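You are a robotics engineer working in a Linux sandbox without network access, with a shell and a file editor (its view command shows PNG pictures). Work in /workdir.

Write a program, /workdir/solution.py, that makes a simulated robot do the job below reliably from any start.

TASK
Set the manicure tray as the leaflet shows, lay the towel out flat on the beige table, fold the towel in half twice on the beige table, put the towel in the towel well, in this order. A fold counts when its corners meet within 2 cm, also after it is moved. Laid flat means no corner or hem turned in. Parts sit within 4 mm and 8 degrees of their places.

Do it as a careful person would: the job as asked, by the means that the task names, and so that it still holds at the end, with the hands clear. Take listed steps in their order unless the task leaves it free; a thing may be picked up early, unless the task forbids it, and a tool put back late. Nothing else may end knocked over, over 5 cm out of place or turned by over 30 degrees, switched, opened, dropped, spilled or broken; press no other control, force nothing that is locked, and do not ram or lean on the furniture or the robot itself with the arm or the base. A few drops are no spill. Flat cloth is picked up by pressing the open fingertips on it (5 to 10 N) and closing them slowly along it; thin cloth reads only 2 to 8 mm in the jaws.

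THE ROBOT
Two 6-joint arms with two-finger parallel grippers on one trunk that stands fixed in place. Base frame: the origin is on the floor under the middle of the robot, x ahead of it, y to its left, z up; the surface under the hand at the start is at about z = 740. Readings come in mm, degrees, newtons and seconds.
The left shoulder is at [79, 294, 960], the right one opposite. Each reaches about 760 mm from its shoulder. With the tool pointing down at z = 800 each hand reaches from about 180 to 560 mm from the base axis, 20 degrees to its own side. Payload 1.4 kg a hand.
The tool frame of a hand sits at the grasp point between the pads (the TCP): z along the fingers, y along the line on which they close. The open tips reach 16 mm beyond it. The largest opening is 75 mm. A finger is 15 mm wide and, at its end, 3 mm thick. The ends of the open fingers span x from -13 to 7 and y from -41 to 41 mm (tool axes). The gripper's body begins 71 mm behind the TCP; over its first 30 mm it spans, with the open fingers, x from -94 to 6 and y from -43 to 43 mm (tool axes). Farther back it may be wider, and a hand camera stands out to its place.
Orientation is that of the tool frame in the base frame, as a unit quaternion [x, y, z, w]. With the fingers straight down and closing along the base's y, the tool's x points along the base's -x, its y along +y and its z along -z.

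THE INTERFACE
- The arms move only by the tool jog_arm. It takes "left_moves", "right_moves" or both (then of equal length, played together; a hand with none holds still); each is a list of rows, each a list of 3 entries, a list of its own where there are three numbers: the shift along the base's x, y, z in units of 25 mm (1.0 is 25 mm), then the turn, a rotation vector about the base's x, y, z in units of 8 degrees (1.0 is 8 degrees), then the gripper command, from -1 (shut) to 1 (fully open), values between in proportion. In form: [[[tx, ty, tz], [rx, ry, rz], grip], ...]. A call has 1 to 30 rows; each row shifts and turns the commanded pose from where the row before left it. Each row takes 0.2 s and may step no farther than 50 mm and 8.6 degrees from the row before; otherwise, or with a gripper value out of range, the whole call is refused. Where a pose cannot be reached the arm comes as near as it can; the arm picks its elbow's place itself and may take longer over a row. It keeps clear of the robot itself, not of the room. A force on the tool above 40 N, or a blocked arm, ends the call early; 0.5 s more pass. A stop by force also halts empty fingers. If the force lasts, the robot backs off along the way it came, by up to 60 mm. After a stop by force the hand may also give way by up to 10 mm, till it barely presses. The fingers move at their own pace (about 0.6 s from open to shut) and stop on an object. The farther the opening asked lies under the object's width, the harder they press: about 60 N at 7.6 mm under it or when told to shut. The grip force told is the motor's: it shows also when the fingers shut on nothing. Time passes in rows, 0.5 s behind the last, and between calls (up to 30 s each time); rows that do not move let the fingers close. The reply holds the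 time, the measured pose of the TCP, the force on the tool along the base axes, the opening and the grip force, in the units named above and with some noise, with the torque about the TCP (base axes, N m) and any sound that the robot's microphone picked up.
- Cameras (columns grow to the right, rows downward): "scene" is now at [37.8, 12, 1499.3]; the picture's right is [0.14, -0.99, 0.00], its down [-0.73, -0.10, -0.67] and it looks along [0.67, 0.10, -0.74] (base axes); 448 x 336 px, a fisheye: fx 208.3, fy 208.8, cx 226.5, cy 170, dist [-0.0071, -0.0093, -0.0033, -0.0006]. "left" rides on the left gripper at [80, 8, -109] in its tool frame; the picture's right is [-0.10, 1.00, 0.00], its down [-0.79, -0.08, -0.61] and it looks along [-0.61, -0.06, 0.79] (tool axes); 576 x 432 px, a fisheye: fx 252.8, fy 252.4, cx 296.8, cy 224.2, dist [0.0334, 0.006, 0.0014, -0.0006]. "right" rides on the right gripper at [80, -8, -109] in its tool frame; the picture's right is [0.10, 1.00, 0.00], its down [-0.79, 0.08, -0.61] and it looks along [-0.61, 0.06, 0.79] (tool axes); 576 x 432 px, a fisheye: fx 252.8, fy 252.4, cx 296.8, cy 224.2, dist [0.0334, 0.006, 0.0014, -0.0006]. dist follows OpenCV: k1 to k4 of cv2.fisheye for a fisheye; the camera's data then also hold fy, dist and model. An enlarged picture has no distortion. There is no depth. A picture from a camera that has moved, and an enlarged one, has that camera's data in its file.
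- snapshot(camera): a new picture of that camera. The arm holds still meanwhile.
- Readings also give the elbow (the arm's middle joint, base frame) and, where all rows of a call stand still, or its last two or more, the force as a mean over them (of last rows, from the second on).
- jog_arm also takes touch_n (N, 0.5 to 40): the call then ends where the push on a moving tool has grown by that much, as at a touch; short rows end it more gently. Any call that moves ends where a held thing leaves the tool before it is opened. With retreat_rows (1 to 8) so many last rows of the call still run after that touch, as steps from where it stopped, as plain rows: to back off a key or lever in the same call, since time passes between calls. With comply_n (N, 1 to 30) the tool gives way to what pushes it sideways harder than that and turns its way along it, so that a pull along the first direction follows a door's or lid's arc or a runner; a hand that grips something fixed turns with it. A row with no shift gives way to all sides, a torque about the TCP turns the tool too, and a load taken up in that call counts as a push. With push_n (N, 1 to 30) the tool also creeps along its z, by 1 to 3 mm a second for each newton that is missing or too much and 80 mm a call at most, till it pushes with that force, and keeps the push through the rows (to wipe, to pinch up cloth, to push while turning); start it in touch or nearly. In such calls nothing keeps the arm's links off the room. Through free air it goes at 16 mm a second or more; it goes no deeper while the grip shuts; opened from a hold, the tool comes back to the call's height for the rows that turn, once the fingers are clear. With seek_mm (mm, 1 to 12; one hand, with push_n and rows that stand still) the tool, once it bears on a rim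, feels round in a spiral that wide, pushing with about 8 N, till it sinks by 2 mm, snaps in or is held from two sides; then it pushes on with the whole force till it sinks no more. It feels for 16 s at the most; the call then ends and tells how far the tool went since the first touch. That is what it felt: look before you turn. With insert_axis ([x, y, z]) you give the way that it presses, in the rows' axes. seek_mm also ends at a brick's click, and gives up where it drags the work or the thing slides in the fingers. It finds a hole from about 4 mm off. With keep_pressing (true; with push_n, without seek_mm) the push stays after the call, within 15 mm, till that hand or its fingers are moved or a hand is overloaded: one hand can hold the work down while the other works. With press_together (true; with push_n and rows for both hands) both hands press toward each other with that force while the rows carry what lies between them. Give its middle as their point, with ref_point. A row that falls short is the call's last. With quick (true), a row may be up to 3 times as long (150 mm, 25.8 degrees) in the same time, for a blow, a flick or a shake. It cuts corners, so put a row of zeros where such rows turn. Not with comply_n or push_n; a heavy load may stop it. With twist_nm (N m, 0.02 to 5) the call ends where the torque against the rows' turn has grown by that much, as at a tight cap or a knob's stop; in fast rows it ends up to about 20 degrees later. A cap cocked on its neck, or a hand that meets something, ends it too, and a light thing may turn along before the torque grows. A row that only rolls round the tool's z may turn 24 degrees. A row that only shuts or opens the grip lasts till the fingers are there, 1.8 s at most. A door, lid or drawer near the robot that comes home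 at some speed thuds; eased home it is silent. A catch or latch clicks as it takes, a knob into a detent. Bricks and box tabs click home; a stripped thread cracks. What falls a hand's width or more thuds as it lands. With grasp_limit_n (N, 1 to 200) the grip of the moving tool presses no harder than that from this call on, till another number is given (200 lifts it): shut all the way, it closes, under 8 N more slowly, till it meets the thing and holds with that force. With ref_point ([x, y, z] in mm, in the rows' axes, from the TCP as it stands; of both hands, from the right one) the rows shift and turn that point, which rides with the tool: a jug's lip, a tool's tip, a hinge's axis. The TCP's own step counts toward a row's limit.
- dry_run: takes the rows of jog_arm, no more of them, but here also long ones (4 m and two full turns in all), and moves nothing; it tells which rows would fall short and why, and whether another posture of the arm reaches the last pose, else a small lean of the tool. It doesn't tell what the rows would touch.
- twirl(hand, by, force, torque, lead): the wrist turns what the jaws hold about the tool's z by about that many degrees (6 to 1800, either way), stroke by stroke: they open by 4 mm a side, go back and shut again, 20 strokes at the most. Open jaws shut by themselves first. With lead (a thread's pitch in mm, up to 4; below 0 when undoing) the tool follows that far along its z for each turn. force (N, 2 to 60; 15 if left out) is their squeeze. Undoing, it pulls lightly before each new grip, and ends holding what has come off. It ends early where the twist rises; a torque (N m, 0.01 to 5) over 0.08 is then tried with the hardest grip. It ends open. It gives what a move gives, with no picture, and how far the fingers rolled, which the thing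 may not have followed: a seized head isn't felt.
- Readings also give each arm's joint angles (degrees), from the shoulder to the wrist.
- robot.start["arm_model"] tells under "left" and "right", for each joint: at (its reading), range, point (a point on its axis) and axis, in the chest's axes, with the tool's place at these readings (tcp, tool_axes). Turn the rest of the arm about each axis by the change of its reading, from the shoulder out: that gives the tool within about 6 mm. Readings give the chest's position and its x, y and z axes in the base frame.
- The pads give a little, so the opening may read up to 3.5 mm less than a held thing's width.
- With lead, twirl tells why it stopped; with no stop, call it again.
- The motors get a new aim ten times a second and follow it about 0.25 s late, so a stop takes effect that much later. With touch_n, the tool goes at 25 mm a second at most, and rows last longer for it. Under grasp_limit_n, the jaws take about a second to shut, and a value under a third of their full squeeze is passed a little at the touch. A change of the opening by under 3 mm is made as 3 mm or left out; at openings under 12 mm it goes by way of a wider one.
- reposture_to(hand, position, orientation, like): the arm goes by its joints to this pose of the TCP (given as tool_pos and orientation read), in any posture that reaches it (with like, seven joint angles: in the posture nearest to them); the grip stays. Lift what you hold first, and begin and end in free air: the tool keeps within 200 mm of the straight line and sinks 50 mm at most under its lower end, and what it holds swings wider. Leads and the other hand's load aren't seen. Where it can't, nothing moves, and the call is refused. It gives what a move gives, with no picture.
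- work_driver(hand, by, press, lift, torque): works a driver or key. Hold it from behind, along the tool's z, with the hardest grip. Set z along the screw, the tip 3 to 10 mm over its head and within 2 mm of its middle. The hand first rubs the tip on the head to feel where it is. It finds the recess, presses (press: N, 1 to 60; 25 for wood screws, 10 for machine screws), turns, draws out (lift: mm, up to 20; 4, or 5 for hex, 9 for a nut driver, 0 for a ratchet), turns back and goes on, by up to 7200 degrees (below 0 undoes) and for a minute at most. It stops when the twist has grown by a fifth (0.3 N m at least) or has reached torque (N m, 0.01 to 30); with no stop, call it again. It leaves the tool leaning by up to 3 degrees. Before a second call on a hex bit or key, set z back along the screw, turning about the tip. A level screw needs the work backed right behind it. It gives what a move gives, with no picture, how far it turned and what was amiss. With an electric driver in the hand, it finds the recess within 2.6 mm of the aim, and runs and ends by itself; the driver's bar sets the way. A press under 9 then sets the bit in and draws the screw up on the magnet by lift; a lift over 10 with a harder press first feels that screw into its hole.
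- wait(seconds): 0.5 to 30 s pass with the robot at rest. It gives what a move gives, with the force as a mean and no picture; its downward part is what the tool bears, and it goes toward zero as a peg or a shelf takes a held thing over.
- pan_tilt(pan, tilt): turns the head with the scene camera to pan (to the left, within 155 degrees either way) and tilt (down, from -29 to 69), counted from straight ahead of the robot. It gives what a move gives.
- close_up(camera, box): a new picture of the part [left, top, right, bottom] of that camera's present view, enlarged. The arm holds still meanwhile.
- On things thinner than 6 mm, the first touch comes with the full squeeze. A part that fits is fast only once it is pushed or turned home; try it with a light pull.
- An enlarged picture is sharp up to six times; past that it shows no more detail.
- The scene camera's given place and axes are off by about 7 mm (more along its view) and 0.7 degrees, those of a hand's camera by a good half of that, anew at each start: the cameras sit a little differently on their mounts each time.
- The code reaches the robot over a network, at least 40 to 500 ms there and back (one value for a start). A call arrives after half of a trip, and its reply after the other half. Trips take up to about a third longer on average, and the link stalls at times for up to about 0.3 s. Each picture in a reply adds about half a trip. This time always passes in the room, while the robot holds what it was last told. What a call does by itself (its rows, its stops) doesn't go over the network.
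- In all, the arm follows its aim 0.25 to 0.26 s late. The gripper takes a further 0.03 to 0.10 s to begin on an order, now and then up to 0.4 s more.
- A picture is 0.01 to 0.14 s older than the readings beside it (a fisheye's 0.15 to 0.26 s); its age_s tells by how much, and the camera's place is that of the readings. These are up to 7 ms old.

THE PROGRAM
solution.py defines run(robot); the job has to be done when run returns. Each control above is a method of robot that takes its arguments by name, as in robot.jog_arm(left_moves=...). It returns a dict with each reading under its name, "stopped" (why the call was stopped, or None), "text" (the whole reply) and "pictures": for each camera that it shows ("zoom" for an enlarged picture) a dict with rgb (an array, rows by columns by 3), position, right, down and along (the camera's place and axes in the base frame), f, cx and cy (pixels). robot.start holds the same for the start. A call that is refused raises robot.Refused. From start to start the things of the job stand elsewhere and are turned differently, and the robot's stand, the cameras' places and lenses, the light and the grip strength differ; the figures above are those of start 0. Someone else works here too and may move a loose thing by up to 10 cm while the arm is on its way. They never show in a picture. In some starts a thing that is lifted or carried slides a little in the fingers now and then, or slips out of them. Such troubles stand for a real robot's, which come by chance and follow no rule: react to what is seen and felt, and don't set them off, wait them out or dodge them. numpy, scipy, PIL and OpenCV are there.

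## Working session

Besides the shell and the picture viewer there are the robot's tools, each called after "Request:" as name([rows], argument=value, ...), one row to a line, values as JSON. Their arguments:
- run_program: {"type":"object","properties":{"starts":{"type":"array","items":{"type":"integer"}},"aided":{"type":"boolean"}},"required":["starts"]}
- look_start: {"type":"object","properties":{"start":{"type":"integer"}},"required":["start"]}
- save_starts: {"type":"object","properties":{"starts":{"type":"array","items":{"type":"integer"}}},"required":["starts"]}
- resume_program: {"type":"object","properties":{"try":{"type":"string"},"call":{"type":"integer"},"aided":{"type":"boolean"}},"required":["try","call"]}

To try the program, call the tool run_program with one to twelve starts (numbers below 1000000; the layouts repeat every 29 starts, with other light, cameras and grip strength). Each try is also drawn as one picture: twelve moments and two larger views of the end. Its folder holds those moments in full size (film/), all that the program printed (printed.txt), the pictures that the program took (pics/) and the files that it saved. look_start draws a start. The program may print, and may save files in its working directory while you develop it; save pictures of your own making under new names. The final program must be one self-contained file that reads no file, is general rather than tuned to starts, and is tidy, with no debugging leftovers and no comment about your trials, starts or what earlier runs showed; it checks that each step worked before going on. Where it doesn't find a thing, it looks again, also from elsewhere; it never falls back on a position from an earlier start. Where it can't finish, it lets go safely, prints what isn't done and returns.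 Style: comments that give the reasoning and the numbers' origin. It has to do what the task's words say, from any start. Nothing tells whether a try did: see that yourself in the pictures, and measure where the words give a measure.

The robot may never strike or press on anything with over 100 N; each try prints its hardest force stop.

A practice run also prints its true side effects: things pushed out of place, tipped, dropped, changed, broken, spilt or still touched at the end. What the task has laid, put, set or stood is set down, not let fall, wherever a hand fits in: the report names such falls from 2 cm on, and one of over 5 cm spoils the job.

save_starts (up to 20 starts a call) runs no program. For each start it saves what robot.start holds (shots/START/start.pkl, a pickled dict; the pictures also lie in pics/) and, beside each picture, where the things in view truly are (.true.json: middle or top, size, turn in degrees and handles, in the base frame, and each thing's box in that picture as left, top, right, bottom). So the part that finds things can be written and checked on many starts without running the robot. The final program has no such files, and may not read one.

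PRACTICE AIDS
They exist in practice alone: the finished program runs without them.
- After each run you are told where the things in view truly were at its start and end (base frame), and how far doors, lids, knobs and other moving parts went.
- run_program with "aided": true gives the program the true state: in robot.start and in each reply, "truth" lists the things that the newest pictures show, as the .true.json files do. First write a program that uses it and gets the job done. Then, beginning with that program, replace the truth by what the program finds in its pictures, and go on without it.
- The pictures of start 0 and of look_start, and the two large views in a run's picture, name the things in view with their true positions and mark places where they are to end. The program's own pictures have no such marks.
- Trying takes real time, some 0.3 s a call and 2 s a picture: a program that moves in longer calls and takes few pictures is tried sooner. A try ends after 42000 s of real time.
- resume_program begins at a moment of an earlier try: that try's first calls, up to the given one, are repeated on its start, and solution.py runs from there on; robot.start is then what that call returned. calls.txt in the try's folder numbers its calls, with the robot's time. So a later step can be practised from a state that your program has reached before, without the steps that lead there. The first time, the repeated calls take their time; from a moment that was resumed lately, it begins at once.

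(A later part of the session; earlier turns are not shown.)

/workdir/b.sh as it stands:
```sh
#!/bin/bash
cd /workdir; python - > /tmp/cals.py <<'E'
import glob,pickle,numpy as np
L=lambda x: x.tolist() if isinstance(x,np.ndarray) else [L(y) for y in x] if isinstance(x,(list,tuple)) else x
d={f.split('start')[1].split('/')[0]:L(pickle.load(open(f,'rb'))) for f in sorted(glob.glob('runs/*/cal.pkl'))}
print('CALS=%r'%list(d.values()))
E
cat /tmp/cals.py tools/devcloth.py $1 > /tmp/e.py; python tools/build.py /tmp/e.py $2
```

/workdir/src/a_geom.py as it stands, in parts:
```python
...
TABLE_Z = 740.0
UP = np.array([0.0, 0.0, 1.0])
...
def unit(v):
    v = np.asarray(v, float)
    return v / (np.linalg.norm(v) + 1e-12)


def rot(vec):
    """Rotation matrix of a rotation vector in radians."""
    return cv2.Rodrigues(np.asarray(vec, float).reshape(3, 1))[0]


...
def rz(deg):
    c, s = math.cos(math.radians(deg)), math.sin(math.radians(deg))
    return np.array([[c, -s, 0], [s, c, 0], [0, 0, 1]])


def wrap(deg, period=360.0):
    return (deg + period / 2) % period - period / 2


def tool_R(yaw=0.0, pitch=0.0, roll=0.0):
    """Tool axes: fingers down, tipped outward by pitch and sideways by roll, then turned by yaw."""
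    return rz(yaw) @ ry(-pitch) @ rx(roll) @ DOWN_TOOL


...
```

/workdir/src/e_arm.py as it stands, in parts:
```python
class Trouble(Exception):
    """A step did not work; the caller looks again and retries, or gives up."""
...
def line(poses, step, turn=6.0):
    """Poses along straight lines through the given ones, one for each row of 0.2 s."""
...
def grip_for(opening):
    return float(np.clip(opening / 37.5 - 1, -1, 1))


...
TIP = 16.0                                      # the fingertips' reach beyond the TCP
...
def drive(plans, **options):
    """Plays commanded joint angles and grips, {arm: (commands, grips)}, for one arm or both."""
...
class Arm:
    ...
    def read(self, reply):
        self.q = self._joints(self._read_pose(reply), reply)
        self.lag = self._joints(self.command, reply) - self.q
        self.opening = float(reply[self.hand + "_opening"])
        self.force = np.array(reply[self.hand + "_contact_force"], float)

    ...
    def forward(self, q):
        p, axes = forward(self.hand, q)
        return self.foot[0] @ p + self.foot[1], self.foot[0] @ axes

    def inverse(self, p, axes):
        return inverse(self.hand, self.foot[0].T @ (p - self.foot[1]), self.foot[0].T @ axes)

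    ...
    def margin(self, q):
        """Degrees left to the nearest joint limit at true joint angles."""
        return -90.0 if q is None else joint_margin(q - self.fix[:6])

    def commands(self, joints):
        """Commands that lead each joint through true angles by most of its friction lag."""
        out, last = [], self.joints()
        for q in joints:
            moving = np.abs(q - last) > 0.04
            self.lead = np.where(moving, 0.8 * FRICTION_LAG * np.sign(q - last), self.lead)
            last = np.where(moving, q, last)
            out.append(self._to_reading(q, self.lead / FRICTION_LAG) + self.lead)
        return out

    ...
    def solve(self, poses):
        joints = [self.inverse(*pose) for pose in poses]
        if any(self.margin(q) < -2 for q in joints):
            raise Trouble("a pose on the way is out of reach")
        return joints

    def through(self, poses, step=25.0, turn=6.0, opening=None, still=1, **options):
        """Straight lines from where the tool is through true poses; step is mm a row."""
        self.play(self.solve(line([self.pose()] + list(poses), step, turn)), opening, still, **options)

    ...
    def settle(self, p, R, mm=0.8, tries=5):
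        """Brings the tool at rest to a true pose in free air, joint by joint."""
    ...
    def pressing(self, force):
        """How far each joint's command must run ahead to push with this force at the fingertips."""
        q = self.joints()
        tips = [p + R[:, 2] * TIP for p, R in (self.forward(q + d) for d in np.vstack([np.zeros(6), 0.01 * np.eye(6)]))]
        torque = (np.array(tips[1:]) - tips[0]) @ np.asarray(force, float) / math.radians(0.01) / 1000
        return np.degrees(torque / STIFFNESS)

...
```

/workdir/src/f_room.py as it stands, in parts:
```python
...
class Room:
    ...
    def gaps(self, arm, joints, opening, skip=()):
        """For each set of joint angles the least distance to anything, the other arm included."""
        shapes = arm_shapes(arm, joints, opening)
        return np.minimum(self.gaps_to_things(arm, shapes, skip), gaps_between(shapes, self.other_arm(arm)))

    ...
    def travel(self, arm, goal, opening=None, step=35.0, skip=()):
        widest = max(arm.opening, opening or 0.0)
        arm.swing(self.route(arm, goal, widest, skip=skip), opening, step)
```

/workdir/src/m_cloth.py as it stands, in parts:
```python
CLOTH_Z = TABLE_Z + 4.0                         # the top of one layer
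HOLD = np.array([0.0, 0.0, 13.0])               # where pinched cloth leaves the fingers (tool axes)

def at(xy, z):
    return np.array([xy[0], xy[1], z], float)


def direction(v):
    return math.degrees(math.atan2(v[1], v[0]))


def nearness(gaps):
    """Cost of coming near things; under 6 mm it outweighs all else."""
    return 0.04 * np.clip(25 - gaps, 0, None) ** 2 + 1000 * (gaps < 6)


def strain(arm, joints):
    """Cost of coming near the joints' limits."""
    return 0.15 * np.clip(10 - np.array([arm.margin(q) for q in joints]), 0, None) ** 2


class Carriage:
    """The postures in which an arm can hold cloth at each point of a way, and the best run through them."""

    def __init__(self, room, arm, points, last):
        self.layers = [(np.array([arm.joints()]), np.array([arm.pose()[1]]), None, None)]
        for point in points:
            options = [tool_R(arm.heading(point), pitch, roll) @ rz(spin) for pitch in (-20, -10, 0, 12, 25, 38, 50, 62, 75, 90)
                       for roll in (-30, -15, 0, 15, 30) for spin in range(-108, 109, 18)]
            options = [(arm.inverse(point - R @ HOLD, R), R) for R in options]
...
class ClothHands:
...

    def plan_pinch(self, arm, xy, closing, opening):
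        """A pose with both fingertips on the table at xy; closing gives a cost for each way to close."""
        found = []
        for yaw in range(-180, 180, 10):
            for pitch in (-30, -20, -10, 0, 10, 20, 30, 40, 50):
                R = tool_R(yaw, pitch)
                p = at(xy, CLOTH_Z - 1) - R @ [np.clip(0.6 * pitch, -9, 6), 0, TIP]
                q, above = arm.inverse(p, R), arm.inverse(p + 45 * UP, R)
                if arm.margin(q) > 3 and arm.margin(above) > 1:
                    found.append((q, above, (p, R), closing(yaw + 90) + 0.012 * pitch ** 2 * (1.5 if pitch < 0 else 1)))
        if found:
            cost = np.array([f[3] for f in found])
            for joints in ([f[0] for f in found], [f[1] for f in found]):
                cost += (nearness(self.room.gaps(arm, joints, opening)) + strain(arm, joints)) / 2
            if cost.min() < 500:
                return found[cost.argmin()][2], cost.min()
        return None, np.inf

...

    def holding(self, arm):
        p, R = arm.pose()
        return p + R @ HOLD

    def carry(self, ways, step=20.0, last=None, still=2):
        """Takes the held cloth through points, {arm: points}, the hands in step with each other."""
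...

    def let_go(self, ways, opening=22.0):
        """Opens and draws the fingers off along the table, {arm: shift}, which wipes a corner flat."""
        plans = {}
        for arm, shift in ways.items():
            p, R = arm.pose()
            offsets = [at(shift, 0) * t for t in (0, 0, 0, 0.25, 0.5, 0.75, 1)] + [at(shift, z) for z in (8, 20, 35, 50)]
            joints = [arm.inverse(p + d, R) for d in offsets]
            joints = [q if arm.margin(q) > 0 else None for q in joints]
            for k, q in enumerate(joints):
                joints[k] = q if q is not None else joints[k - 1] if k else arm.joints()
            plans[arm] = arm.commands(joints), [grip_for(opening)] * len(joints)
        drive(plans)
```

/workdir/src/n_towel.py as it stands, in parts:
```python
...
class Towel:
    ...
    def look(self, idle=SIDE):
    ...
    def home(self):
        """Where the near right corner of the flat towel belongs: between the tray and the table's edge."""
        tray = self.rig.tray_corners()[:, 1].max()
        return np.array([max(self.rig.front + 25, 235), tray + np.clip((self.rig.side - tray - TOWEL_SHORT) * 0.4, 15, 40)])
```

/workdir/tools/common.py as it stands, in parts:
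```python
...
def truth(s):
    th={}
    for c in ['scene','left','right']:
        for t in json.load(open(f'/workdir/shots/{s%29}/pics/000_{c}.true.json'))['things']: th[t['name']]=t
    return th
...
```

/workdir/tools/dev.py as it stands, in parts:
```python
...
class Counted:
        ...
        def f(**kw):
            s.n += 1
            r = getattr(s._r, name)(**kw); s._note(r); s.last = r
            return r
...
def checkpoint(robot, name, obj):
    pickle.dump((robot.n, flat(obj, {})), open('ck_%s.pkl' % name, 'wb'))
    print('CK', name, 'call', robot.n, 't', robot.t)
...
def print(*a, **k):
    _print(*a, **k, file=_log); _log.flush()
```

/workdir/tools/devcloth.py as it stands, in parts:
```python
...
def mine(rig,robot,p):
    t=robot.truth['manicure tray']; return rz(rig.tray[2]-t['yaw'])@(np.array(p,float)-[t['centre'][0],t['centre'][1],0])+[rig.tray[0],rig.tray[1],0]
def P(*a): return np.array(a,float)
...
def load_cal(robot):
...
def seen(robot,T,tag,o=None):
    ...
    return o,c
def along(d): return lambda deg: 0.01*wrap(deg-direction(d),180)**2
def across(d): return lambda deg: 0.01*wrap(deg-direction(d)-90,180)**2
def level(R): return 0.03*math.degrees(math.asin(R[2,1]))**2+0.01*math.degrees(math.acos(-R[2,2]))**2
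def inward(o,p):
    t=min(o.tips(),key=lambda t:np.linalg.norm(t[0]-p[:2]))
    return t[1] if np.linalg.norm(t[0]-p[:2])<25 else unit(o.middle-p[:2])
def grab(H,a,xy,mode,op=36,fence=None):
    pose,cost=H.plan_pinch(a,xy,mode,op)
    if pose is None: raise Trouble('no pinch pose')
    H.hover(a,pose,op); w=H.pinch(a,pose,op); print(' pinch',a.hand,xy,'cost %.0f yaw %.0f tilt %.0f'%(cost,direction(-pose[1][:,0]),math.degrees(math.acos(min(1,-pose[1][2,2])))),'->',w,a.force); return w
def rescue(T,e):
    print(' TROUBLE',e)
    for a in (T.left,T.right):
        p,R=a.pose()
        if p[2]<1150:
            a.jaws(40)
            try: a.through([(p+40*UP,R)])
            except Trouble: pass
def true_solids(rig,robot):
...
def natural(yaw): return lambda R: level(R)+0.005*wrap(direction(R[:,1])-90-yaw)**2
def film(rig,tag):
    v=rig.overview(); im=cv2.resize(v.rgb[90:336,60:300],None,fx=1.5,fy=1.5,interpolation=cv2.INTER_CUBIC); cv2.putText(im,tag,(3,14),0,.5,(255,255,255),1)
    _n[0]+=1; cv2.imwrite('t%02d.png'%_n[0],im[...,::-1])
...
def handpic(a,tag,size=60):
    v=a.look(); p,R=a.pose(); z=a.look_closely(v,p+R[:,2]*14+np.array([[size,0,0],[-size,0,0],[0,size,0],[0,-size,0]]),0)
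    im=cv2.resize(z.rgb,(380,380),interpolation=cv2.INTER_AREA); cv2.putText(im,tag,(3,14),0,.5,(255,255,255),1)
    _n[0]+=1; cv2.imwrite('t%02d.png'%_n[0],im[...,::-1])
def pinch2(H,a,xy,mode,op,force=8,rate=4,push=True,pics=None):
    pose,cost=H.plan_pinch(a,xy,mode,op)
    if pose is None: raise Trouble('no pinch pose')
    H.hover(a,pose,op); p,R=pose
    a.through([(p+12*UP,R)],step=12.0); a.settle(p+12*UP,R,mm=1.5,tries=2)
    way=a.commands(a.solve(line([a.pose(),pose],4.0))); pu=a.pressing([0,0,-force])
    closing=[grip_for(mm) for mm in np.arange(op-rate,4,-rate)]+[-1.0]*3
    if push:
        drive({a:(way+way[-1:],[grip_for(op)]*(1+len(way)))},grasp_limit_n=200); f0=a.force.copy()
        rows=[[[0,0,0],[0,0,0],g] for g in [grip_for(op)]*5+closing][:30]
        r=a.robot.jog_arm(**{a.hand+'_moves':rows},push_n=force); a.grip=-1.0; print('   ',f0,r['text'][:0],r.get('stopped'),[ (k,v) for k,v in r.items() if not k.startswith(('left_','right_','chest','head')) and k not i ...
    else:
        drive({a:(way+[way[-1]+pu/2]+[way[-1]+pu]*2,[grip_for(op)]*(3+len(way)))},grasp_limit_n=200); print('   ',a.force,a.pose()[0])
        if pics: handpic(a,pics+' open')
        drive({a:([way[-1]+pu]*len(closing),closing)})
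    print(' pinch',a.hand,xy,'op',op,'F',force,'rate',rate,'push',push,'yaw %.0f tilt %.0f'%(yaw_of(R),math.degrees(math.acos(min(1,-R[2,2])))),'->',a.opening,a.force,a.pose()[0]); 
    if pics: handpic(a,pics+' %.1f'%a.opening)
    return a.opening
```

View /workdir/v/m.png

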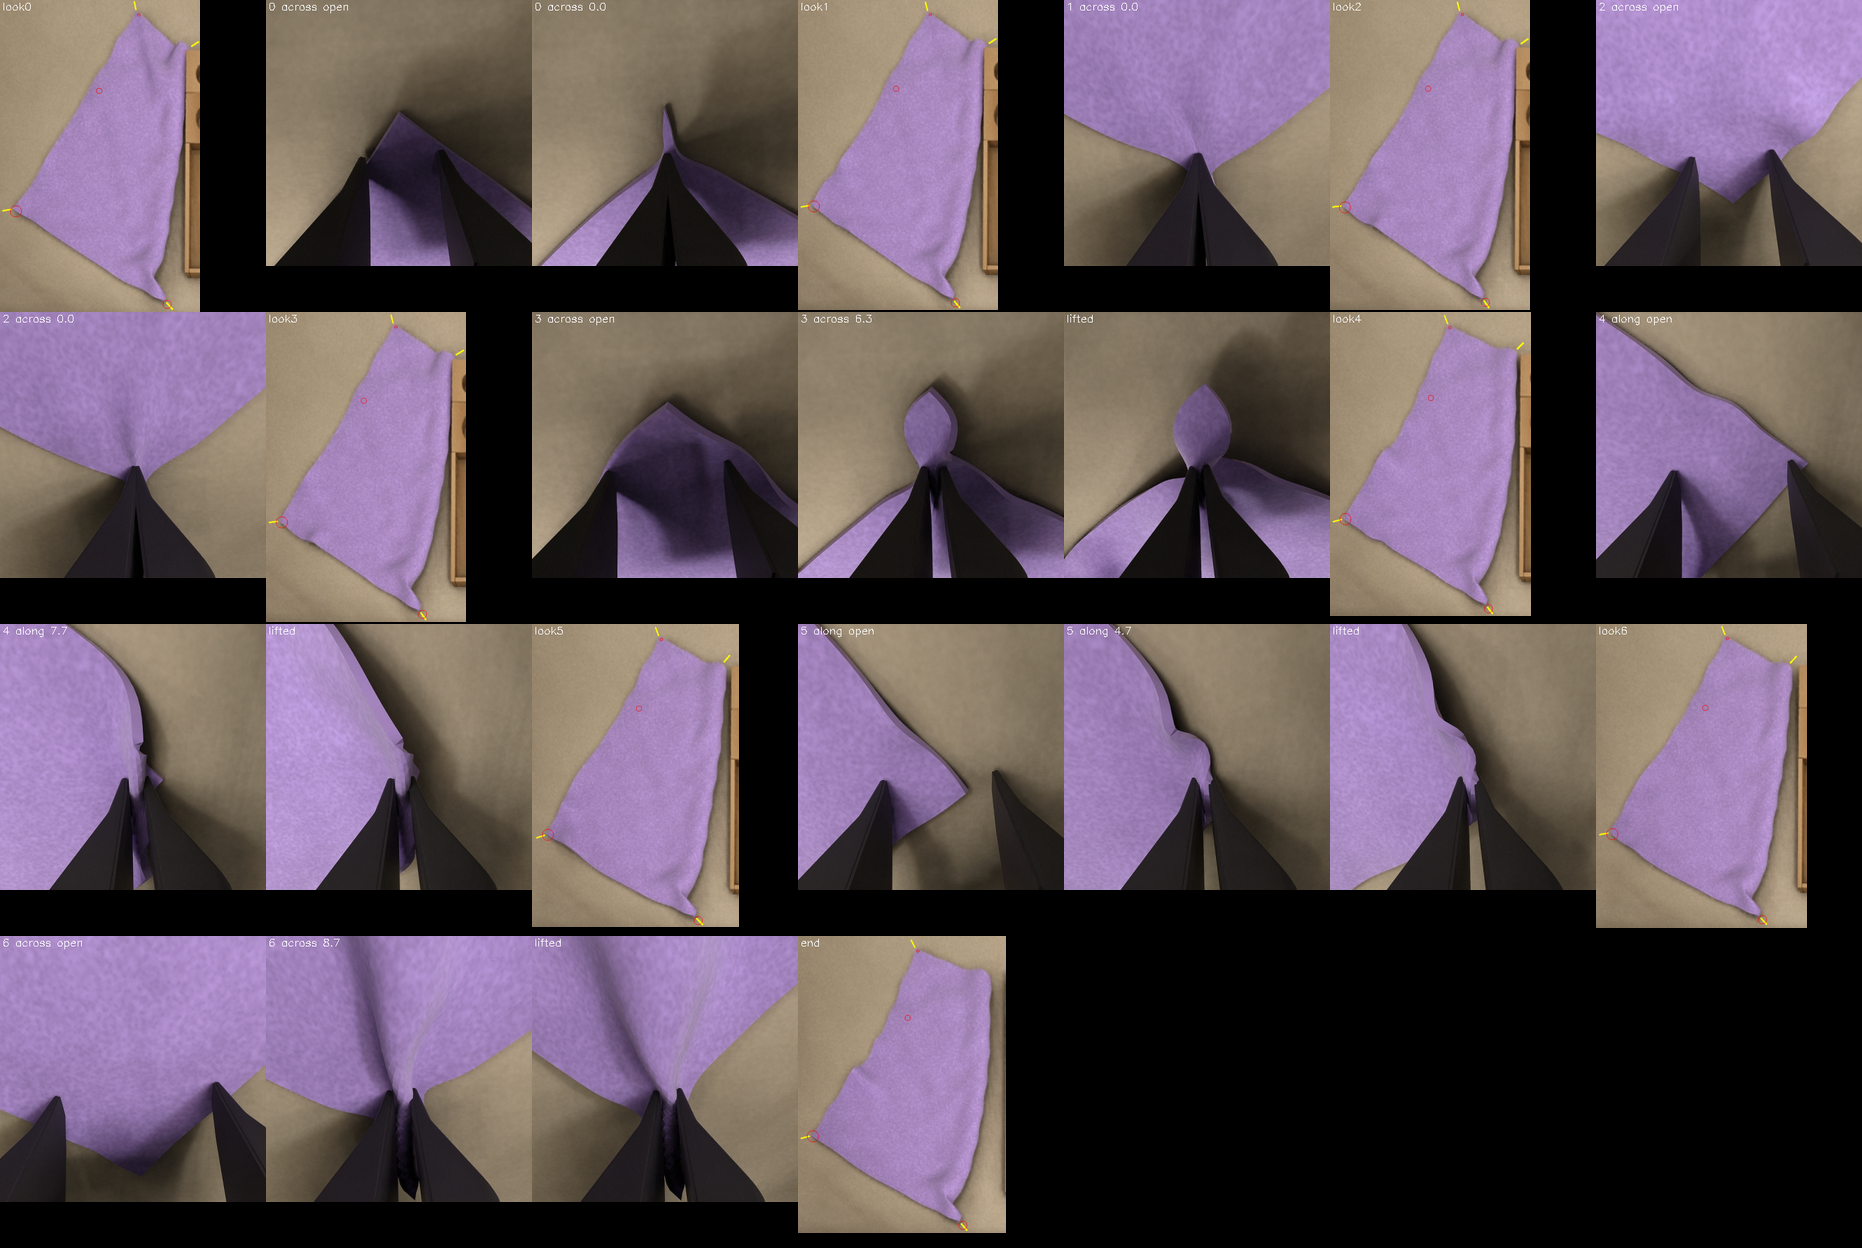

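```bash
cd /workdir && python - <<'E'
s=open('src/m_cloth.py').read()
a=s.index("    def plan_pinch("); b=s.index("    def holding(")
s=s[:a]+'''    def plan_pinch(self, arm, xy, inward, opening, layers=0, give=40):
        """The best way to pinch at xy, closing within give degrees of inward; None if there is none."""
        found = []
        for off in range(-give, give + 1, 10):
            way = rz(off) @ at(inward, 0)
            for sense in (-90, 90):
                for pitch in (-30, -20, -10, 0, 10, 20, 30, 40, 50):
                    pinch = Pinch(xy, way, direction(way) + sense, pitch, opening, layers)
                    joints = [arm.inverse(*pose) for pose in (pinch.hover(), pinch.pose(opening), pinch.pose(10.0))]
                    if min(arm.margin(q) for q in joints) > 2:
                        pinch.cost = 16 * (off / max(give, 1)) ** 2 + 0.012 * pitch ** 2 * (1.5 if pitch < 0 else 1)
                        found.append((pinch, joints))
        for k, width in enumerate((opening, opening, 10.0) if found else ()):
            joints = [f[1][k] for f in found]
            for (pinch, _), cost in zip(found, nearness(self.room.gaps(arm, joints, width)) + strain(arm, joints)):
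                pinch.cost += cost / 3
        return min((pinch for pinch, _ in found if pinch.cost < 300), key=lambda pinch: pinch.cost, default=None)

    def pinch(self, arm, pinch, force=6.0):
        """Presses the open tips on the cloth and closes them slowly; returns what the jaws read."""
        self.room.travel(arm, arm.inverse(*pinch.hover()), pinch.opening)
        p, R = pinch.pose(pinch.opening)
        arm.through([(p + 12 * UP, R)], step=12.0)
        arm.settle(p + 12 * UP, R, mm=1.5, tries=2)
        way = arm.commands(arm.solve(line([arm.pose(), (p, R)], 4.0)))
        push = arm.pressing([0, 0, -force])
        widths = list(np.arange(pinch.opening - 4, 4, -4.0)) + [0.0] * 3
        closing = arm.commands(arm.solve([pinch.pose(mm) for mm in widths]), arm.inverse(p, R))
        drive({arm: (way + [way[-1] + push * k for k in (0.5, 1, 1)] + [q + push for q in closing],
                     [grip_for(mm) for mm in [pinch.opening] * (3 + len(way)) + widths])}, grasp_limit_n=200)
        return arm.opening

'''+s[b:]
s=s.replace('''class Carriage:''','''class Pinch:
    """Where the hand stands as it closes on cloth.

    On a heap (no layers given) both fingers close on xy. At a hem the inner finger
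    pins the layers at xy while the outer one sweeps along the table and pushes them up."""

    def __init__(self, xy, inward, yaw, pitch, opening, layers):
        self.xy, self.inward, self.opening, self.layers = np.array(xy[:2]), inward, opening, layers
        self.R, self.edge, self.cost = tool_R(yaw, pitch), np.clip(0.6 * pitch - 3, -9, 6), 0.0

    def pose(self, width):
        width = max(width, 5.0 + 2 * LAYER * self.layers)
        turn = rot(np.cross(self.inward, UP) * math.asin(LAYER * self.layers / width))
        middle = at(self.xy, TABLE_Z + LAYER * max(self.layers, 1)) - turn @ self.inward * width / 2 * (self.layers > 0)
        return middle - turn @ self.R @ [self.edge, 0, TIP], turn @ self.R

    def hover(self):
        p, R = self.pose(self.opening)
        return p + 45 * UP, R


class Carriage:''')
s=s.replace("HOLD = np.array","LAYER = 3.0                                     # one layer's thickness under a finger\nHOLD = np.array")
a=s.index("    def let_go(")
s=s[:a]+'''    def let_go(self, ways, opening=50.0, wipe=30.0):
        """Opens with the inner finger at rest, then wipes the hem outward and rises; {arm: outward}."""
        plans = {}
        for arm, outward in ways.items():
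            p, R = arm.pose()
            out = at(outward, 0)
            spread = (opening - arm.opening) / 2 * abs(R[:, 1] @ out)
            offsets = [out * spread * t for t in (0.2, 0.5, 0.8, 1, 1)] + [out * (spread + wipe * t) + 8 * UP for t in (0, 0.33, 0.66, 1)]
            offsets += [offsets[-1] + mm * UP for mm in (10, 25, 45)]
            joints = [arm.joints()]
            for d in offsets:
                # Where a thing or a joint's limit is in the way, the hand only rises.
                here = arm.forward(joints[-1])[0]
                for q in (arm.inverse(p + d, R), arm.inverse(at(here, p[2] + d[2]), R), joints[-1]):
                    if arm.margin(q) > 0 and self.room.gaps(arm, [q], opening)[0] > 4:
                        break
                joints.append(q)
            widths = arm.opening + (opening - arm.opening) * np.minimum(1, np.arange(1, len(joints)) / 3.5)
            plans[arm] = arm.commands(joints[1:]), [grip_for(mm) for mm in widths]
        drive(plans)
'''
open('src/m_cloth.py','w').write(s)
s=open('src/e_arm.py').read()
s=s.replace('''    def commands(self, joints):''','''    def commands(self, joints, start=None):''').replace("out, last = [], self.joints()\n","out, last = [], self.joints() if start is None else start\n")
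open('src/e_arm.py','w').write(s)
s=open('src/n_towel.py').read().replace("self.rig.front + 25, 235","self.rig.front + 32, 240"); open('src/n_towel.py','w').write(s)
s=open('tools/devcloth.py').read()
s=s[:s.index("def pinch2")]
a=s.index("def along("); b=s.index("def level(")
s=s[:a]+s[b:]
a=s.index("def grab("); b=s.index("def rescue(")
s=s[:a]+'''def perp(d): return np.array([-d[1],d[0]])
def facing(n): return lambda R: level(R)+0.01*wrap(direction(R[:,1])-direction(n),180)**2
def grab(H,a,xy,n,op=50,layers=0,give=40,pic=False,force=6.):
    for k in range(2):
        p=H.plan_pinch(a,xy+(k*6*n if layers else 0),n,op+8*k if op<68 else op,layers,give)
        if p is None: raise Trouble('no pinch pose')
        w=H.pinch(a,p,force); print(' pinch',a.hand,xy,'L',layers,'op',op,'cost %.0f yaw %.0f tilt %.0f'%(p.cost,direction(p.R[:,1])-90,math.degrees(math.acos(min(1,-p.R[2,2])))),'->',w,a.force)
        if pic: handpic(a,'%s L%d %.1f'%(a.hand,layers,w))
        if w>2: return w
        q,R=a.pose(); a.through([(q+15*UP,R)],opening=30); 
    raise Trouble('pinch failed')
def corners(robot,rig): return np.array([mine(rig,robot,p) for p in robot.truth['towel']['own_corners']])
'''+s[b:]
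open('tools/devcloth.py','w').write(s)
E
cat > exp14.py <<'E'
X,Y=P(1,0),P(0,1)
def lay(T,rig,S,dep):
    H=T.hands; a,b=T.left,T.right; h=T.home()
    A,D=H.holding(b),H.holding(a); A1=h+[dep,17]; S=P(0,S); hang=740+335-dep
    far=min(350-dep,math.sqrt(735**2-(A1[1]+300)**2)+60-A1[0]); print('far',far)
    both=lambda way:{b:[at(A1+[x,0],z) for x,z in way],a:[at(A1+S+[x,0],z) for x,z in way]}
    w=both([(far/2,hang+35),(far,hang+35)]); w[b].insert(0,at(A1+[30,0],850)); w[a].insert(0,at(D,850))
    H.carry(w,step=22,still=5); film(rig,'edge')
    H.carry(both([(far-25,hang-10),(15,765),(0,750)]),step=16,last={b:facing(X),a:facing(X)})
    H.let_go({b:-X,a:-X})
def near_pair(T,c,dep,op):
    H=T.hands; a,b=T.left,T.right
    e=unit(c[3][:2]-c[2][:2]); n=-perp(e)
    grab(H,b,c[2][:2]+dep*n+15*e,n,op,1,20,True); grab(H,a,c[3][:2]+dep*n-15*e,n,op,1,20,True)
def run(robot):
    robot=Counted(robot); rig=load_cal(robot); T=Towel(rig); H=T.hands; a,b=T.left,T.right
    true_solids(rig,robot); h=T.home(); print('home',h,rig.front,rig.side); mid=h[1]+130
    var=int(robot.start['left_tool_pos'][0]*10)%2; dep,op=[(38,52),(46,58)][var]; print('variant',dep,op)
    try:
        o,c=seen(robot,T,'heap'); d=inward(o,c[2]); xy=c[2][:2]+28*d
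        if H.plan_pinch(a,xy,perp(d),46) is None:
            grab(H,a,o.middle,Y,56,0,90); H.carry({a:[at(o.middle,850),at(o.middle+[0,100],850),at(o.middle+[0,100],770)]}); H.let_go({a:P(0,0)},60)
            o,c=seen(robot,T,'moved'); d=inward(o,c[2]); xy=c[2][:2]+28*d
        grab(H,a,xy,perp(d),46); off=direction(a.pose()[1][:,1])-90-direction(d)
        F=P(h[0]+400,mid,1160)
        H.carry({a:[at(xy,800),at((xy+F[:2])/2,1050),F]},step=28,still=3)
        end=h+[20,25]
        H.carry({a:[at(end+[75,75],830),at(end,752)]},step=22,last={a:natural(45+off)})
        H.let_go({a:P(-.7,-.7)},40,15)
        o,c=seen(robot,T,'kite'); checkpoint(robot,'kite',rig)
        dA,dC=inward(o,c[2]),inward(o,c[0]); A,C=c[2][:2]+28*dA,c[0][:2]+30*dC
        grab(H,b,A,perp(dA),46); offA=direction(b.pose()[1][:,1])-90-direction(dA)
        grab(H,a,C,perp(dC),52); offC=direction(a.pose()[1][:,1])-90-direction(dC)
        L=P(358,0); A1=h+[20,25]; out=min(190,math.sqrt(730**2-(A1[0]-60)**2)-300-A1[1])
        H.carry({b:[at(A,800),at(A1+[0,out],965)],a:[at(C,800),at(A1+L+[0,out],965)]},step=22,still=3)
        H.carry({b:[at(A1,790),at(A1,754)],a:[at(A1+L,790),at(A1+L,754)]},step=16,last={b:natural(20+offA),a:natural(180+offC)})
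        H.let_go({a:X},40,15)
        o,c=seen(robot,T,'peaks',T.look(['left'])); checkpoint(robot,'peaks',rig)
        e=unit(c[3][:2]-c[2][:2]); n=-perp(e)
        grab(H,a,c[3][:2]+dep*n-15*e,n,op,1,30,True)
        lay(T,rig,200,34)
        o,c=seen(robot,T,'flat'); checkpoint(robot,'flat',rig)
        if robot.truth['towel']['lies_open']<0.93:
            near_pair(T,c,dep,op); lay(T,rig,208,dep)
            o,c=seen(robot,T,'flat2'); checkpoint(robot,'flat',rig)
        near_pair(T,c,dep,op); A1=h+[0,15]; S=P(0,208); hang=740+335-dep
        both=lambda way:{b:[at(A1+[x,0],z) for x,z in way],a:[at(A1+S+[x,0],z) for x,z in way]}
        H.carry(both([(dep,800),(10,hang+25)]),step=22,still=5)
        H.carry(both([(30,hang-10),(195,hang-172),(dep+45,785)]),step=14,last={b:facing(X),a:facing(X)})
        for arm in (b,a): handpic(arm,'fold '+arm.hand,120)
        c=corners(robot,rig); print('before',c.astype(int).tolist()); e=unit(c[0][:2]-c[1][:2]); n=-perp(e)
        H.carry({b:[at(c[1][:2]+dep*n+15*e,754)],a:[at(c[0][:2]+dep*n-15*e,754)]},step=10,last={b:facing(n),a:facing(n)})
        H.let_go({b:-n,a:-n})
        o,c=seen(robot,T,'fold1'); checkpoint(robot,'fold1',rig)
        e=unit(c[3][:2]+c[0][:2]-c[1][:2]-c[2][:2]); n=-perp(e)
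        u,v=o.points@e,o.points@n; lo,hi=np.percentile(u,[6,94]); m=(np.percentile(v,6)+np.percentile(v,94))/2; print('size',hi-lo,np.ptp(v)); d2=dep+4
        grab(H,a,(hi-d2)*e+m*n,-e,op+8,2,10,True)
        p=lambda s,z: at(s*e+m*n,z); W=hi-lo
        H.carry({a:[p(hi-d2-8,790),p(hi-W/2,740+W/2-d2+8),p(lo+d2+20,790),p(lo+d2,760)]},step=12,last={a:facing(e)}); handpic(a,'fold2',120)
        H.let_go({a:-e})
        o,c=seen(robot,T,'fold2'); checkpoint(robot,'fold2',rig)
        u,v=o.points@e,o.points@n; lo,hi=np.percentile(u,[6,94]); m=(np.percentile(v,6)+np.percentile(v,94))/2; print('size',hi-lo,np.ptp(v)); d4=dep+10
        grab(H,a,(lo+d4)*e+m*n,e,d4+12,4,10,True)
        H.carry({a:[p(lo+d4+10,800),p(lo+d4+60,890)]},step=12); handpic(a,'hang',120); film(rig,'hang'); print(corners(robot,rig).astype(int).tolist(),a.opening)
        H.carry({a:[p(lo+d4+60,840),p(lo+d4,765)]},step=12,last={a:facing(e)}); H.let_go({a:-e},60)
    except Trouble as e: rescue(T,e)
    seen(robot,T,'end'); checkpoint(robot,'end',rig)
E
./b.sh exp14.py && N=2500 python tools/mock.py 0 | cut -c1-130
```

```text
home [246.  164.3] 214.0 524.0
variant 46 58
heap call 9 t 9 [[505, 284, 744], [421, 230, 743], [256, 173, 750], [459, 294, 762]] open 0.28 top 810.0 sides [100 174 236  50] a
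 pinch left [283.2 182.8] L 0 op 46 cost 0 yaw 20 tilt 0 -> 5.5 [ 0.6  0.9 -0.6]
kite call 22 t 42 [[505, 284, 744], [421, 230, 743], [256, 173, 750], [459, 294, 762]] open 0.28 top 810.0 sides [100 174 236  50]
CK kite call 22 t 42.1
 pinch right [283.2 182.8] L 0 op 46 cost 6 yaw -180 tilt 10 -> 5.5 [ 0.4 -0.3  0.3]
 pinch left [477.3 274.6] L 0 op 52 cost 0 yaw 19 tilt 0 -> 5.5 [ 0.6  0.9 -0.6]
peaks call 39 t 88 [[505, 284, 744], [421, 230, 743], [256, 173, 750], [459, 294, 762]] open 0.28 top 810.0 sides [100 174 236  50
CK peaks call 39 t 88.19999999999999
 pinch left [470.6 247.3] L 1 op 58 cost 0 yaw 31 tilt 0 -> 5.5 [ 0.6  0.9 -0.6]
far 316
flat call 56 t 130 [[505, 284, 744], [421, 230, 743], [256, 173, 750], [459, 294, 762]] open 0.28 top 810.0 sides [100 174 236  50
CK flat call 56 t 130.6
 pinch right [293.4 141.5] L 1 op 58 cost 26 yaw 51 tilt 10 -> 5.5 [ 0.4 -0.3  0.3]
 pinch left [470.6 247.3] L 1 op 58 cost 0 yaw 31 tilt 0 -> 5.5 [ 0.6  0.9 -0.6]
far 304
flat2 call 80 t 186 [[505, 284, 744], [421, 230, 743], [256, 173, 750], [459, 294, 762]] open 0.28 top 810.0 sides [100 174 236  5
CK flat call 80 t 186.70000000000005
 pinch right [293.4 141.5] L 1 op 58 cost 26 yaw 51 tilt 10 -> 5.5 [ 0.4 -0.3  0.3]
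 pinch left [470.6 247.3] L 1 op 58 cost 0 yaw 31 tilt 0 -> 5.5 [ 0.6  0.9 -0.6]
before [[505, 284, 744], [421, 230, 743], [256, 173, 750], [459, 294, 762]]
fold1 call 109 t 251 [[505, 284, 744], [421, 230, 743], [256, 173, 750], [459, 294, 762]] open 0.28 top 810.0 sides [100 174 236  
CK fold1 call 109 t 251.60000000000005
size 252.0245624056226 138.2288624243427
 pinch left [463.  255.5] L 2 op 66 cost 0 yaw -59 tilt 0 -> 5.5 [ 0.6  0.9 -0.6]
fold2 call 124 t 278 [[505, 284, 744], [421, 230, 743], [256, 173, 750], [459, 294, 762]] open 0.28 top 810.0 sides [100 174 236  
CK fold2 call 124 t 278.09999999999997
size 252.0245624056226 138.2288624243427
 pinch left [338.3 179.5] L 4 op 68 cost 26 yaw -69 tilt 20 -> 5.5 [ 0.6  0.9 -0.6]
[[505, 284, 744], [421, 230, 743], [256, 173, 750], [459, 294, 762]] 5.5
end call 141 t 307 [[505, 284, 744], [421, 230, 743], [256, 173, 750], [459, 294, 762]] open 0.28 top 810.0 sides [100 174 236  50
CK end call 141 t 307.2999999999999
```

Request:
run_program(starts=[0,2,7,25,21,27], aided=true)

```text
start 0: the program ran to its end; ended at 81 s after 36 calls; force stops 0; side effects: none; picture: runs/023_start0/film.png
truly, at the start (base frame, mm): manicure tray middle [425.0, 16.0, 752.0], turned -89.0 degrees; hand lotion bottle middle [605.0, -326.0, 768.0], turned -117.0 degrees; cleanser bottle middle [430.0, -504.0, 782.0], turned 74.0 degrees; shine block middle [542.0, -382.0, 782.0], turned 152.0 degrees; salon file middle [522.0, -215.0, 805.0], turned -90.0 degrees; soaking cup middle [308.0, -430.0, 761.0], turned -95.0 degrees; cuticle cream jar middle [244.0, -225.0, 766.0], turned -176.0 degrees; dappen pot middle [470.0, -406.0, 758.0], turned 161.0 degrees; cuticle pusher middle [375.0, -295.0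, 806.0], turned -90.0 degrees; towel middle [410.0, 228.0, 764.0], its own corners [[500.0, 294.0, 744.0], [417.0, 238.0, 743.0], [254.0, 177.0, 750.0], [454.0, 303.0, 762.0]], 28% lying open; beige table top [627.0, -390.0, 740.0], turned -90.0 degrees; towel well top [363.0, 15.0, 746.0], turned -89.0 degrees; manicure board middle [410.0, -255.0, 754.0], turned -90.0 degrees
truly, at the end (base frame, mm): manicure tray middle [425.0, 16.0, 752.0], turned -89.0 degrees; hand lotion bottle middle [605.0, -326.0, 768.0], turned -117.0 degrees; cleanser bottle middle [430.0, -504.0, 782.0], turned 74.0 degrees; shine block middle [542.0, -382.0, 782.0], turned 152.0 degrees; salon file middle [522.0, -215.0, 805.0], turned -90.0 degrees; soaking cup middle [308.0, -430.0, 761.0], turned -95.0 degrees; cuticle cream jar middle [244.0, -225.0, 766.0], turned -176.0 degrees; dappen pot middle [470.0, -406.0, 758.0], turned 161.0 degrees; cuticle pusher middle [375.0, -295.0, 806.0], turned -90.0 degrees; towel middle [441.0, 277.0, 751.0], its own corners [[607.0, 366.0, 743.0], [561.0, 249.0, 743.0], [250.0, 181.0, 749.0], [429.0, 299.0, 746.0]], 50% lying open; beige table top [627.0, -390.0, 740.0], turned -90.0 degrees; towel well top [363.0, 15.0, 746.0], turned -89.0 degrees

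start 2: the program ran to its end; ended at 133 s after 44 calls; force stops 0; side effects: none; picture: runs/023_start2/film.png
truly, at the start (base frame, mm): manicure tray middle [395.0, -58.0, 752.0], turned -5.0 degrees; hand lotion bottle middle [490.0, -350.0, 797.0], turned 58.0 degrees; cleanser bottle middle [382.0, -529.0, 782.0], turned 90.0 degrees; shine block middle [285.0, -410.0, 790.0], turned -176.0 degrees; salon file middle [466.0, -303.0, 805.0], turned -89.0 degrees; soaking cup middle [197.0, -516.0, 761.0], turned 81.0 degrees; cuticle cream jar middle [536.0, -460.0, 762.0], turned -140.0 degrees; dappen pot middle [444.0, -489.0, 758.0], turned -60.0 degrees; cuticle pusher middle [319.0, -385.0, 806.0], turned -89.0 degrees; towel middle [360.0, 171.0, 764.0], its own corners [[473.0, 206.0, 745.0], [372.0, 177.0, 743.0], [197.0, 188.0, 755.0], [425.0, 215.0, 757.0]], 28% lying open; beige table top [577.0, -490.0, 740.0], turned -90.0 degrees; towel well top [390.0, -120.0, 746.0], turned -5.0 degrees; manicure board middle [354.0, -344.0, 754.0], turned -89.0 degrees
truly, at the end (base frame, mm): manicure tray middle [395.0, -58.0, 752.0], turned -5.0 degrees; hand lotion bottle middle [490.0, -350.0, 797.0], turned 58.0 degrees; cleanser bottle middle [382.0, -529.0, 782.0], turned 90.0 degrees; shine block middle [285.0, -410.0, 790.0], turned -176.0 degrees; salon file middle [466.0, -303.0, 805.0], turned -89.0 degrees; soaking cup middle [197.0, -516.0, 761.0], turned 81.0 degrees; cuticle cream jar middle [536.0, -460.0, 762.0], turned -140.0 degrees; dappen pot middle [444.0, -489.0, 758.0], turned -60.0 degrees; cuticle pusher middle [319.0, -385.0, 806.0], turned -89.0 degrees; towel middle [435.0, 216.0, 748.0],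 its own corners [[632.0, 271.0, 745.0], [545.0, 85.0, 744.0], [261.0, 138.0, 743.0], [319.0, 362.0, 751.0]], 78% lying open; towel well top [390.0, -120.0, 746.0], turned -5.0 degrees

start 7: the program ran to its end; ended at 40 s after 21 calls; force stops 0; side effects: none; picture: runs/023_start7/film.png
truly, at the start (base frame, mm): manicure tray middle [424.0, 35.0, 752.0], turned -157.0 degrees; hand lotion bottle middle [531.0, -418.0, 789.0], turned 126.0 degrees; cleanser bottle middle [388.0, -378.0, 755.0], turned 1.0 degrees; shine block middle [341.0, -256.0, 790.0], turned 56.0 degrees; salon file middle [523.0, -215.0, 805.0], turned -90.0 degrees; soaking cup middle [272.0, -341.0, 766.0], turned -170.0 degrees; cuticle cream jar middle [461.0, -367.0, 762.0], turned -144.0 degrees; dappen pot middle [293.0, -261.0, 766.0], turned -168.0 degrees; cuticle pusher middle [375.0, -295.0, 806.0], turned -90.0 degrees; towel middle [515.0, 238.0, 768.0], its own corners [[599.0, 310.0, 744.0], [519.0, 248.0, 743.0], [372.0, 165.0, 763.0], [547.0, 315.0, 751.0]], 23% lying open; beige table top [627.0, -390.0, 740.0], turned -90.0 degrees; towel well top [400.0, 92.0, 746.0], turned -157.0 degrees; manicure board middle [410.0, -255.0, 754.0], turned -90.0 degrees
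truly, at the end (base frame, mm): manicure tray middle [424.0, 35.0, 752.0], turned -157.0 degrees; hand lotion bottle middle [531.0, -418.0, 789.0], turned 126.0 degrees; cleanser bottle middle [388.0, -378.0, 755.0], turned 1.0 degrees; shine block middle [341.0, -256.0, 790.0], turned 56.0 degrees; salon file middle [523.0, -215.0, 805.0], turned -90.0 degrees; soaking cup middle [272.0, -341.0, 766.0], turned -170.0 degrees; cuticle cream jar middle [461.0, -367.0, 762.0], turned -144.0 degrees; dappen pot middle [293.0, -261.0, 766.0], turned -168.0 degrees; cuticle pusher middle [375.0, -295.0, 806.0], turned -90.0 degrees; towel middle [514.0, 235.0, 766.0], its own corners [[605.0, 303.0, 744.0], [525.0, 247.0, 743.0], [372.0, 165.0, 764.0], [551.0, 306.0, 745.0]], 25% lying open; beige table top [627.0, -390.0, 740.0], turned -90.0 degrees; towel well top [400.0, 92.0, 746.0], turned -157.0 degrees

start 25: the program ran to its end; ended at 176 s after 59 calls; force stops 0; side effects: none; picture: runs/023_start25/film.png
truly, at the start (base frame, mm): manicure tray middle [508.0, -10.0, 752.0], turned -1.0 degrees; hand lotion bottle middle [351.0, -535.0, 789.0], turned 96.0 degrees; cleanser bottle middle [530.0, -276.0, 790.0], turned 29.0 degrees; shine block middle [528.0, -445.0, 752.0], turned 0.0 degrees; salon file middle [573.0, -265.0, 805.0], turned -90.0 degrees; soaking cup middle [312.0, -436.0, 761.0], turned -35.0 degrees; cuticle cream jar middle [379.0, -240.0, 770.0], turned 88.0 degrees; dappen pot middle [612.0, -430.0, 758.0], turned -22.0 degrees; cuticle pusher middle [425.0, -345.0, 806.0], turned -90.0 degrees; towel middle [517.0, 248.0, 763.0], its own corners [[613.0, 309.0, 744.0], [527.0, 258.0, 743.0], [357.0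, 207.0, 747.0], [568.0, 321.0, 763.0]], 29% lying open; beige table top [678.0, -440.0, 740.0], turned -90.0 degrees; towel well top [507.0, -72.0, 746.0], turned -1.0 degrees; manicure board middle [460.0, -305.0, 754.0], turned -90.0 degrees
truly, at the end (base frame, mm): manicure tray middle [508.0, -10.0, 752.0], turned -1.0 degrees; hand lotion bottle middle [351.0, -535.0, 789.0], turned 96.0 degrees; cleanser bottle middle [530.0, -276.0, 790.0], turned 29.0 degrees; shine block middle [528.0, -445.0, 752.0], turned 0.0 degrees; salon file middle [573.0, -265.0, 805.0], turned -90.0 degrees; soaking cup middle [312.0, -436.0, 761.0], turned -35.0 degrees; cuticle cream jar middle [379.0, -240.0, 770.0], turned 88.0 degrees; dappen pot middle [612.0, -430.0, 758.0], turned -22.0 degrees; towel middle [418.0, 336.0, 747.0], its own corners [[583.0, 439.0, 745.0], [550.0, 189.0, 745.0], [273.0, 227.0, 743.0], [354.0, 417.0, 743.0]], 79% lying open; beige table top [678.0, -440.0, 740.0], turned -90.0 degrees; towel well top [507.0, -72.0, 746.0], turned -1.0 degrees

start 21: the program crashed; ended at 41 s after 28 calls; force stops 0; side effects: none; picture: runs/023_start21/film.png
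truly, at the start (base frame, mm): manicure tray middle [425.0, 67.0, 752.0], turned 172.0 degrees; hand lotion bottle middle [600.0, -325.0, 789.0], turned 86.0 degrees; cleanser bottle middle [436.0, -225.0, 790.0], turned 47.0 degrees; shine block middle [486.0, -198.0, 790.0], turned 84.0 degrees; salon file middle [518.0, -210.0, 805.0], turned -90.0 degrees; soaking cup middle [272.0, -392.0, 761.0], turned 17.0 degrees; cuticle cream jar middle [524.0, -438.0, 762.0], turned 9.0 degrees; dappen pot middle [311.0, -295.0, 766.0], turned -130.0 degrees; cuticle pusher middle [370.0, -289.0, 806.0], turned -90.0 degrees; towel middle [467.0, 304.0, 763.0], its own corners [[572.0, 350.0, 745.0], [476.0, 313.0, 743.0], [305.0, 295.0, 750.0], [524.0, 372.0, 749.0]], 28% lying open; beige table top [628.0, -390.0, 740.0], turned -90.0 degrees; towel well top [434.0, 128.0, 746.0], turned 172.0 degrees; manicure board middle [405.0, -250.0, 754.0], turned -90.0 degrees
truly, at the end (base frame, mm): manicure tray middle [425.0, 67.0, 752.0], turned 172.0 degrees; hand lotion bottle middle [600.0, -325.0, 789.0], turned 86.0 degrees; cleanser bottle middle [436.0, -225.0, 790.0], turned 47.0 degrees; shine block middle [486.0, -198.0, 790.0], turned 84.0 degrees; salon file middle [518.0, -210.0, 805.0], turned -90.0 degrees; soaking cup middle [272.0, -392.0, 761.0], turned 17.0 degrees; cuticle cream jar middle [524.0, -438.0, 762.0], turned 9.0 degrees; dappen pot middle [311.0, -295.0, 766.0], turned -130.0 degrees; towel middle [467.0, 304.0, 763.0], its own corners [[572.0, 350.0, 745.0], [476.0, 313.0, 743.0], [305.0, 295.0, 750.0], [524.0, 372.0, 749.0]], 28% lying open; beige table top [628.0, -390.0, 740.0], turned -90.0 degrees; towel well top [434.0, 128.0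, 746.0], turned 172.0 degrees
Traceback (most recent call last):
  File "solution.py", line 1388, in run
    robot=Counted(robot); rig=load_cal(robot); T=Towel(rig); H=T.hands; a,b=T.left,T.right
                              ~~~~~~~~^^^^^^^
  File "solution.py", line 1317, in load_cal
    rig.calibrate(); checkpoint(robot,'cal',rig)
    ~~~~~~~~~~~~~^^
  File "solution.py", line 971, in calibrate
    arm.swing([q])
    ~~~~~~~~~^^^^^
  File "solution.py", line 548, in swing
    self.play(self.curve(corners, step), opening)
    ~~~~~~~~~^^^^^^^^^^^^^^^^^^^^^^^^^^^^^^^^^^^^
  File "solution.py", line 525, in play
    drive({self: (commands, [self.grip if opening is None else grip_for(opening)] * len(commands))}, **options)
    ~~~~~^^^^^^^^^^^^^^^^^^^^^^^^^^^^^^^^^^^^^^^^^^^^^^^^^^^^^^^^^^^^^^^^^^^^^^^^^^^^^^^^^^^^^^^^^^^^^^^^^^^^^^
  File "solution.py", line 434, in drive
    raise Trouble("the arm stopped: %s" % why)
<run_path>.Trouble: the arm stopped: row 4 (row 4: the arm would meet the robot's body; short by 5.0 mm and 5.0 degrees)

start 27: the program ran to its end; ended at 254 s after 136 calls; force stops 0; side effects: none; picture: runs/023_start27/film.png
truly, at the start (base frame, mm): manicure tray middle [474.0, 87.0, 752.0], turned 167.0 degrees; hand lotion bottle middle [510.0, -317.0, 789.0], turned -122.0 degrees; cleanser bottle middle [662.0, -239.0, 773.0], turned 134.0 degrees; shine block middle [542.0, -227.0, 790.0], turned -79.0 degrees; salon file middle [573.0, -165.0, 805.0], turned -90.0 degrees; soaking cup middle [495.0, -163.0, 769.0], turned 79.0 degrees; cuticle cream jar middle [469.0, -470.0, 762.0], turned -138.0 degrees; dappen pot middle [322.0, -364.0, 758.0], turned -81.0 degrees; cuticle pusher middle [425.0, -245.0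, 806.0], turned -90.0 degrees; towel middle [535.0, 285.0, 766.0], its own corners [[618.0, 357.0, 744.0], [541.0, 293.0, 743.0], [395.0, 209.0, 754.0], [563.0, 351.0, 743.0]], 26% lying open; beige table top [677.0, -340.0, 740.0], turned -90.0 degrees; towel well top [488.0, 148.0, 746.0], turned 167.0 degrees; manicure board middle [460.0, -205.0, 754.0], turned -90.0 degrees
truly, at the end (base frame, mm): manicure tray middle [474.0, 87.0, 752.0], turned 167.0 degrees; hand lotion bottle middle [510.0, -317.0, 789.0], turned -122.0 degrees; cleanser bottle middle [662.0, -239.0, 773.0], turned 134.0 degrees; shine block middle [542.0, -227.0, 790.0], turned -79.0 degrees; salon file middle [573.0, -165.0, 805.0], turned -90.0 degrees; soaking cup middle [495.0, -163.0, 769.0], turned 79.0 degrees; cuticle cream jar middle [469.0, -470.0, 762.0], turned -138.0 degrees; dappen pot middle [322.0, -364.0, 758.0], turned -81.0 degrees; cuticle pusher middle [425.0, -245.0, 806.0], turned -90.0 degrees; towel middle [408.0, 410.0, 755.0], its own corners [[508.0, 472.0, 743.0], [566.0, 399.0, 746.0], [324.0, 289.0, 763.0], [380.0, 433.0, 743.0]], 44% lying open; beige table top [677.0, -340.0, 740.0], turned -90.0 degrees; towel well top [488.0, 148.0, 746.0], turned 167.0 degrees
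```

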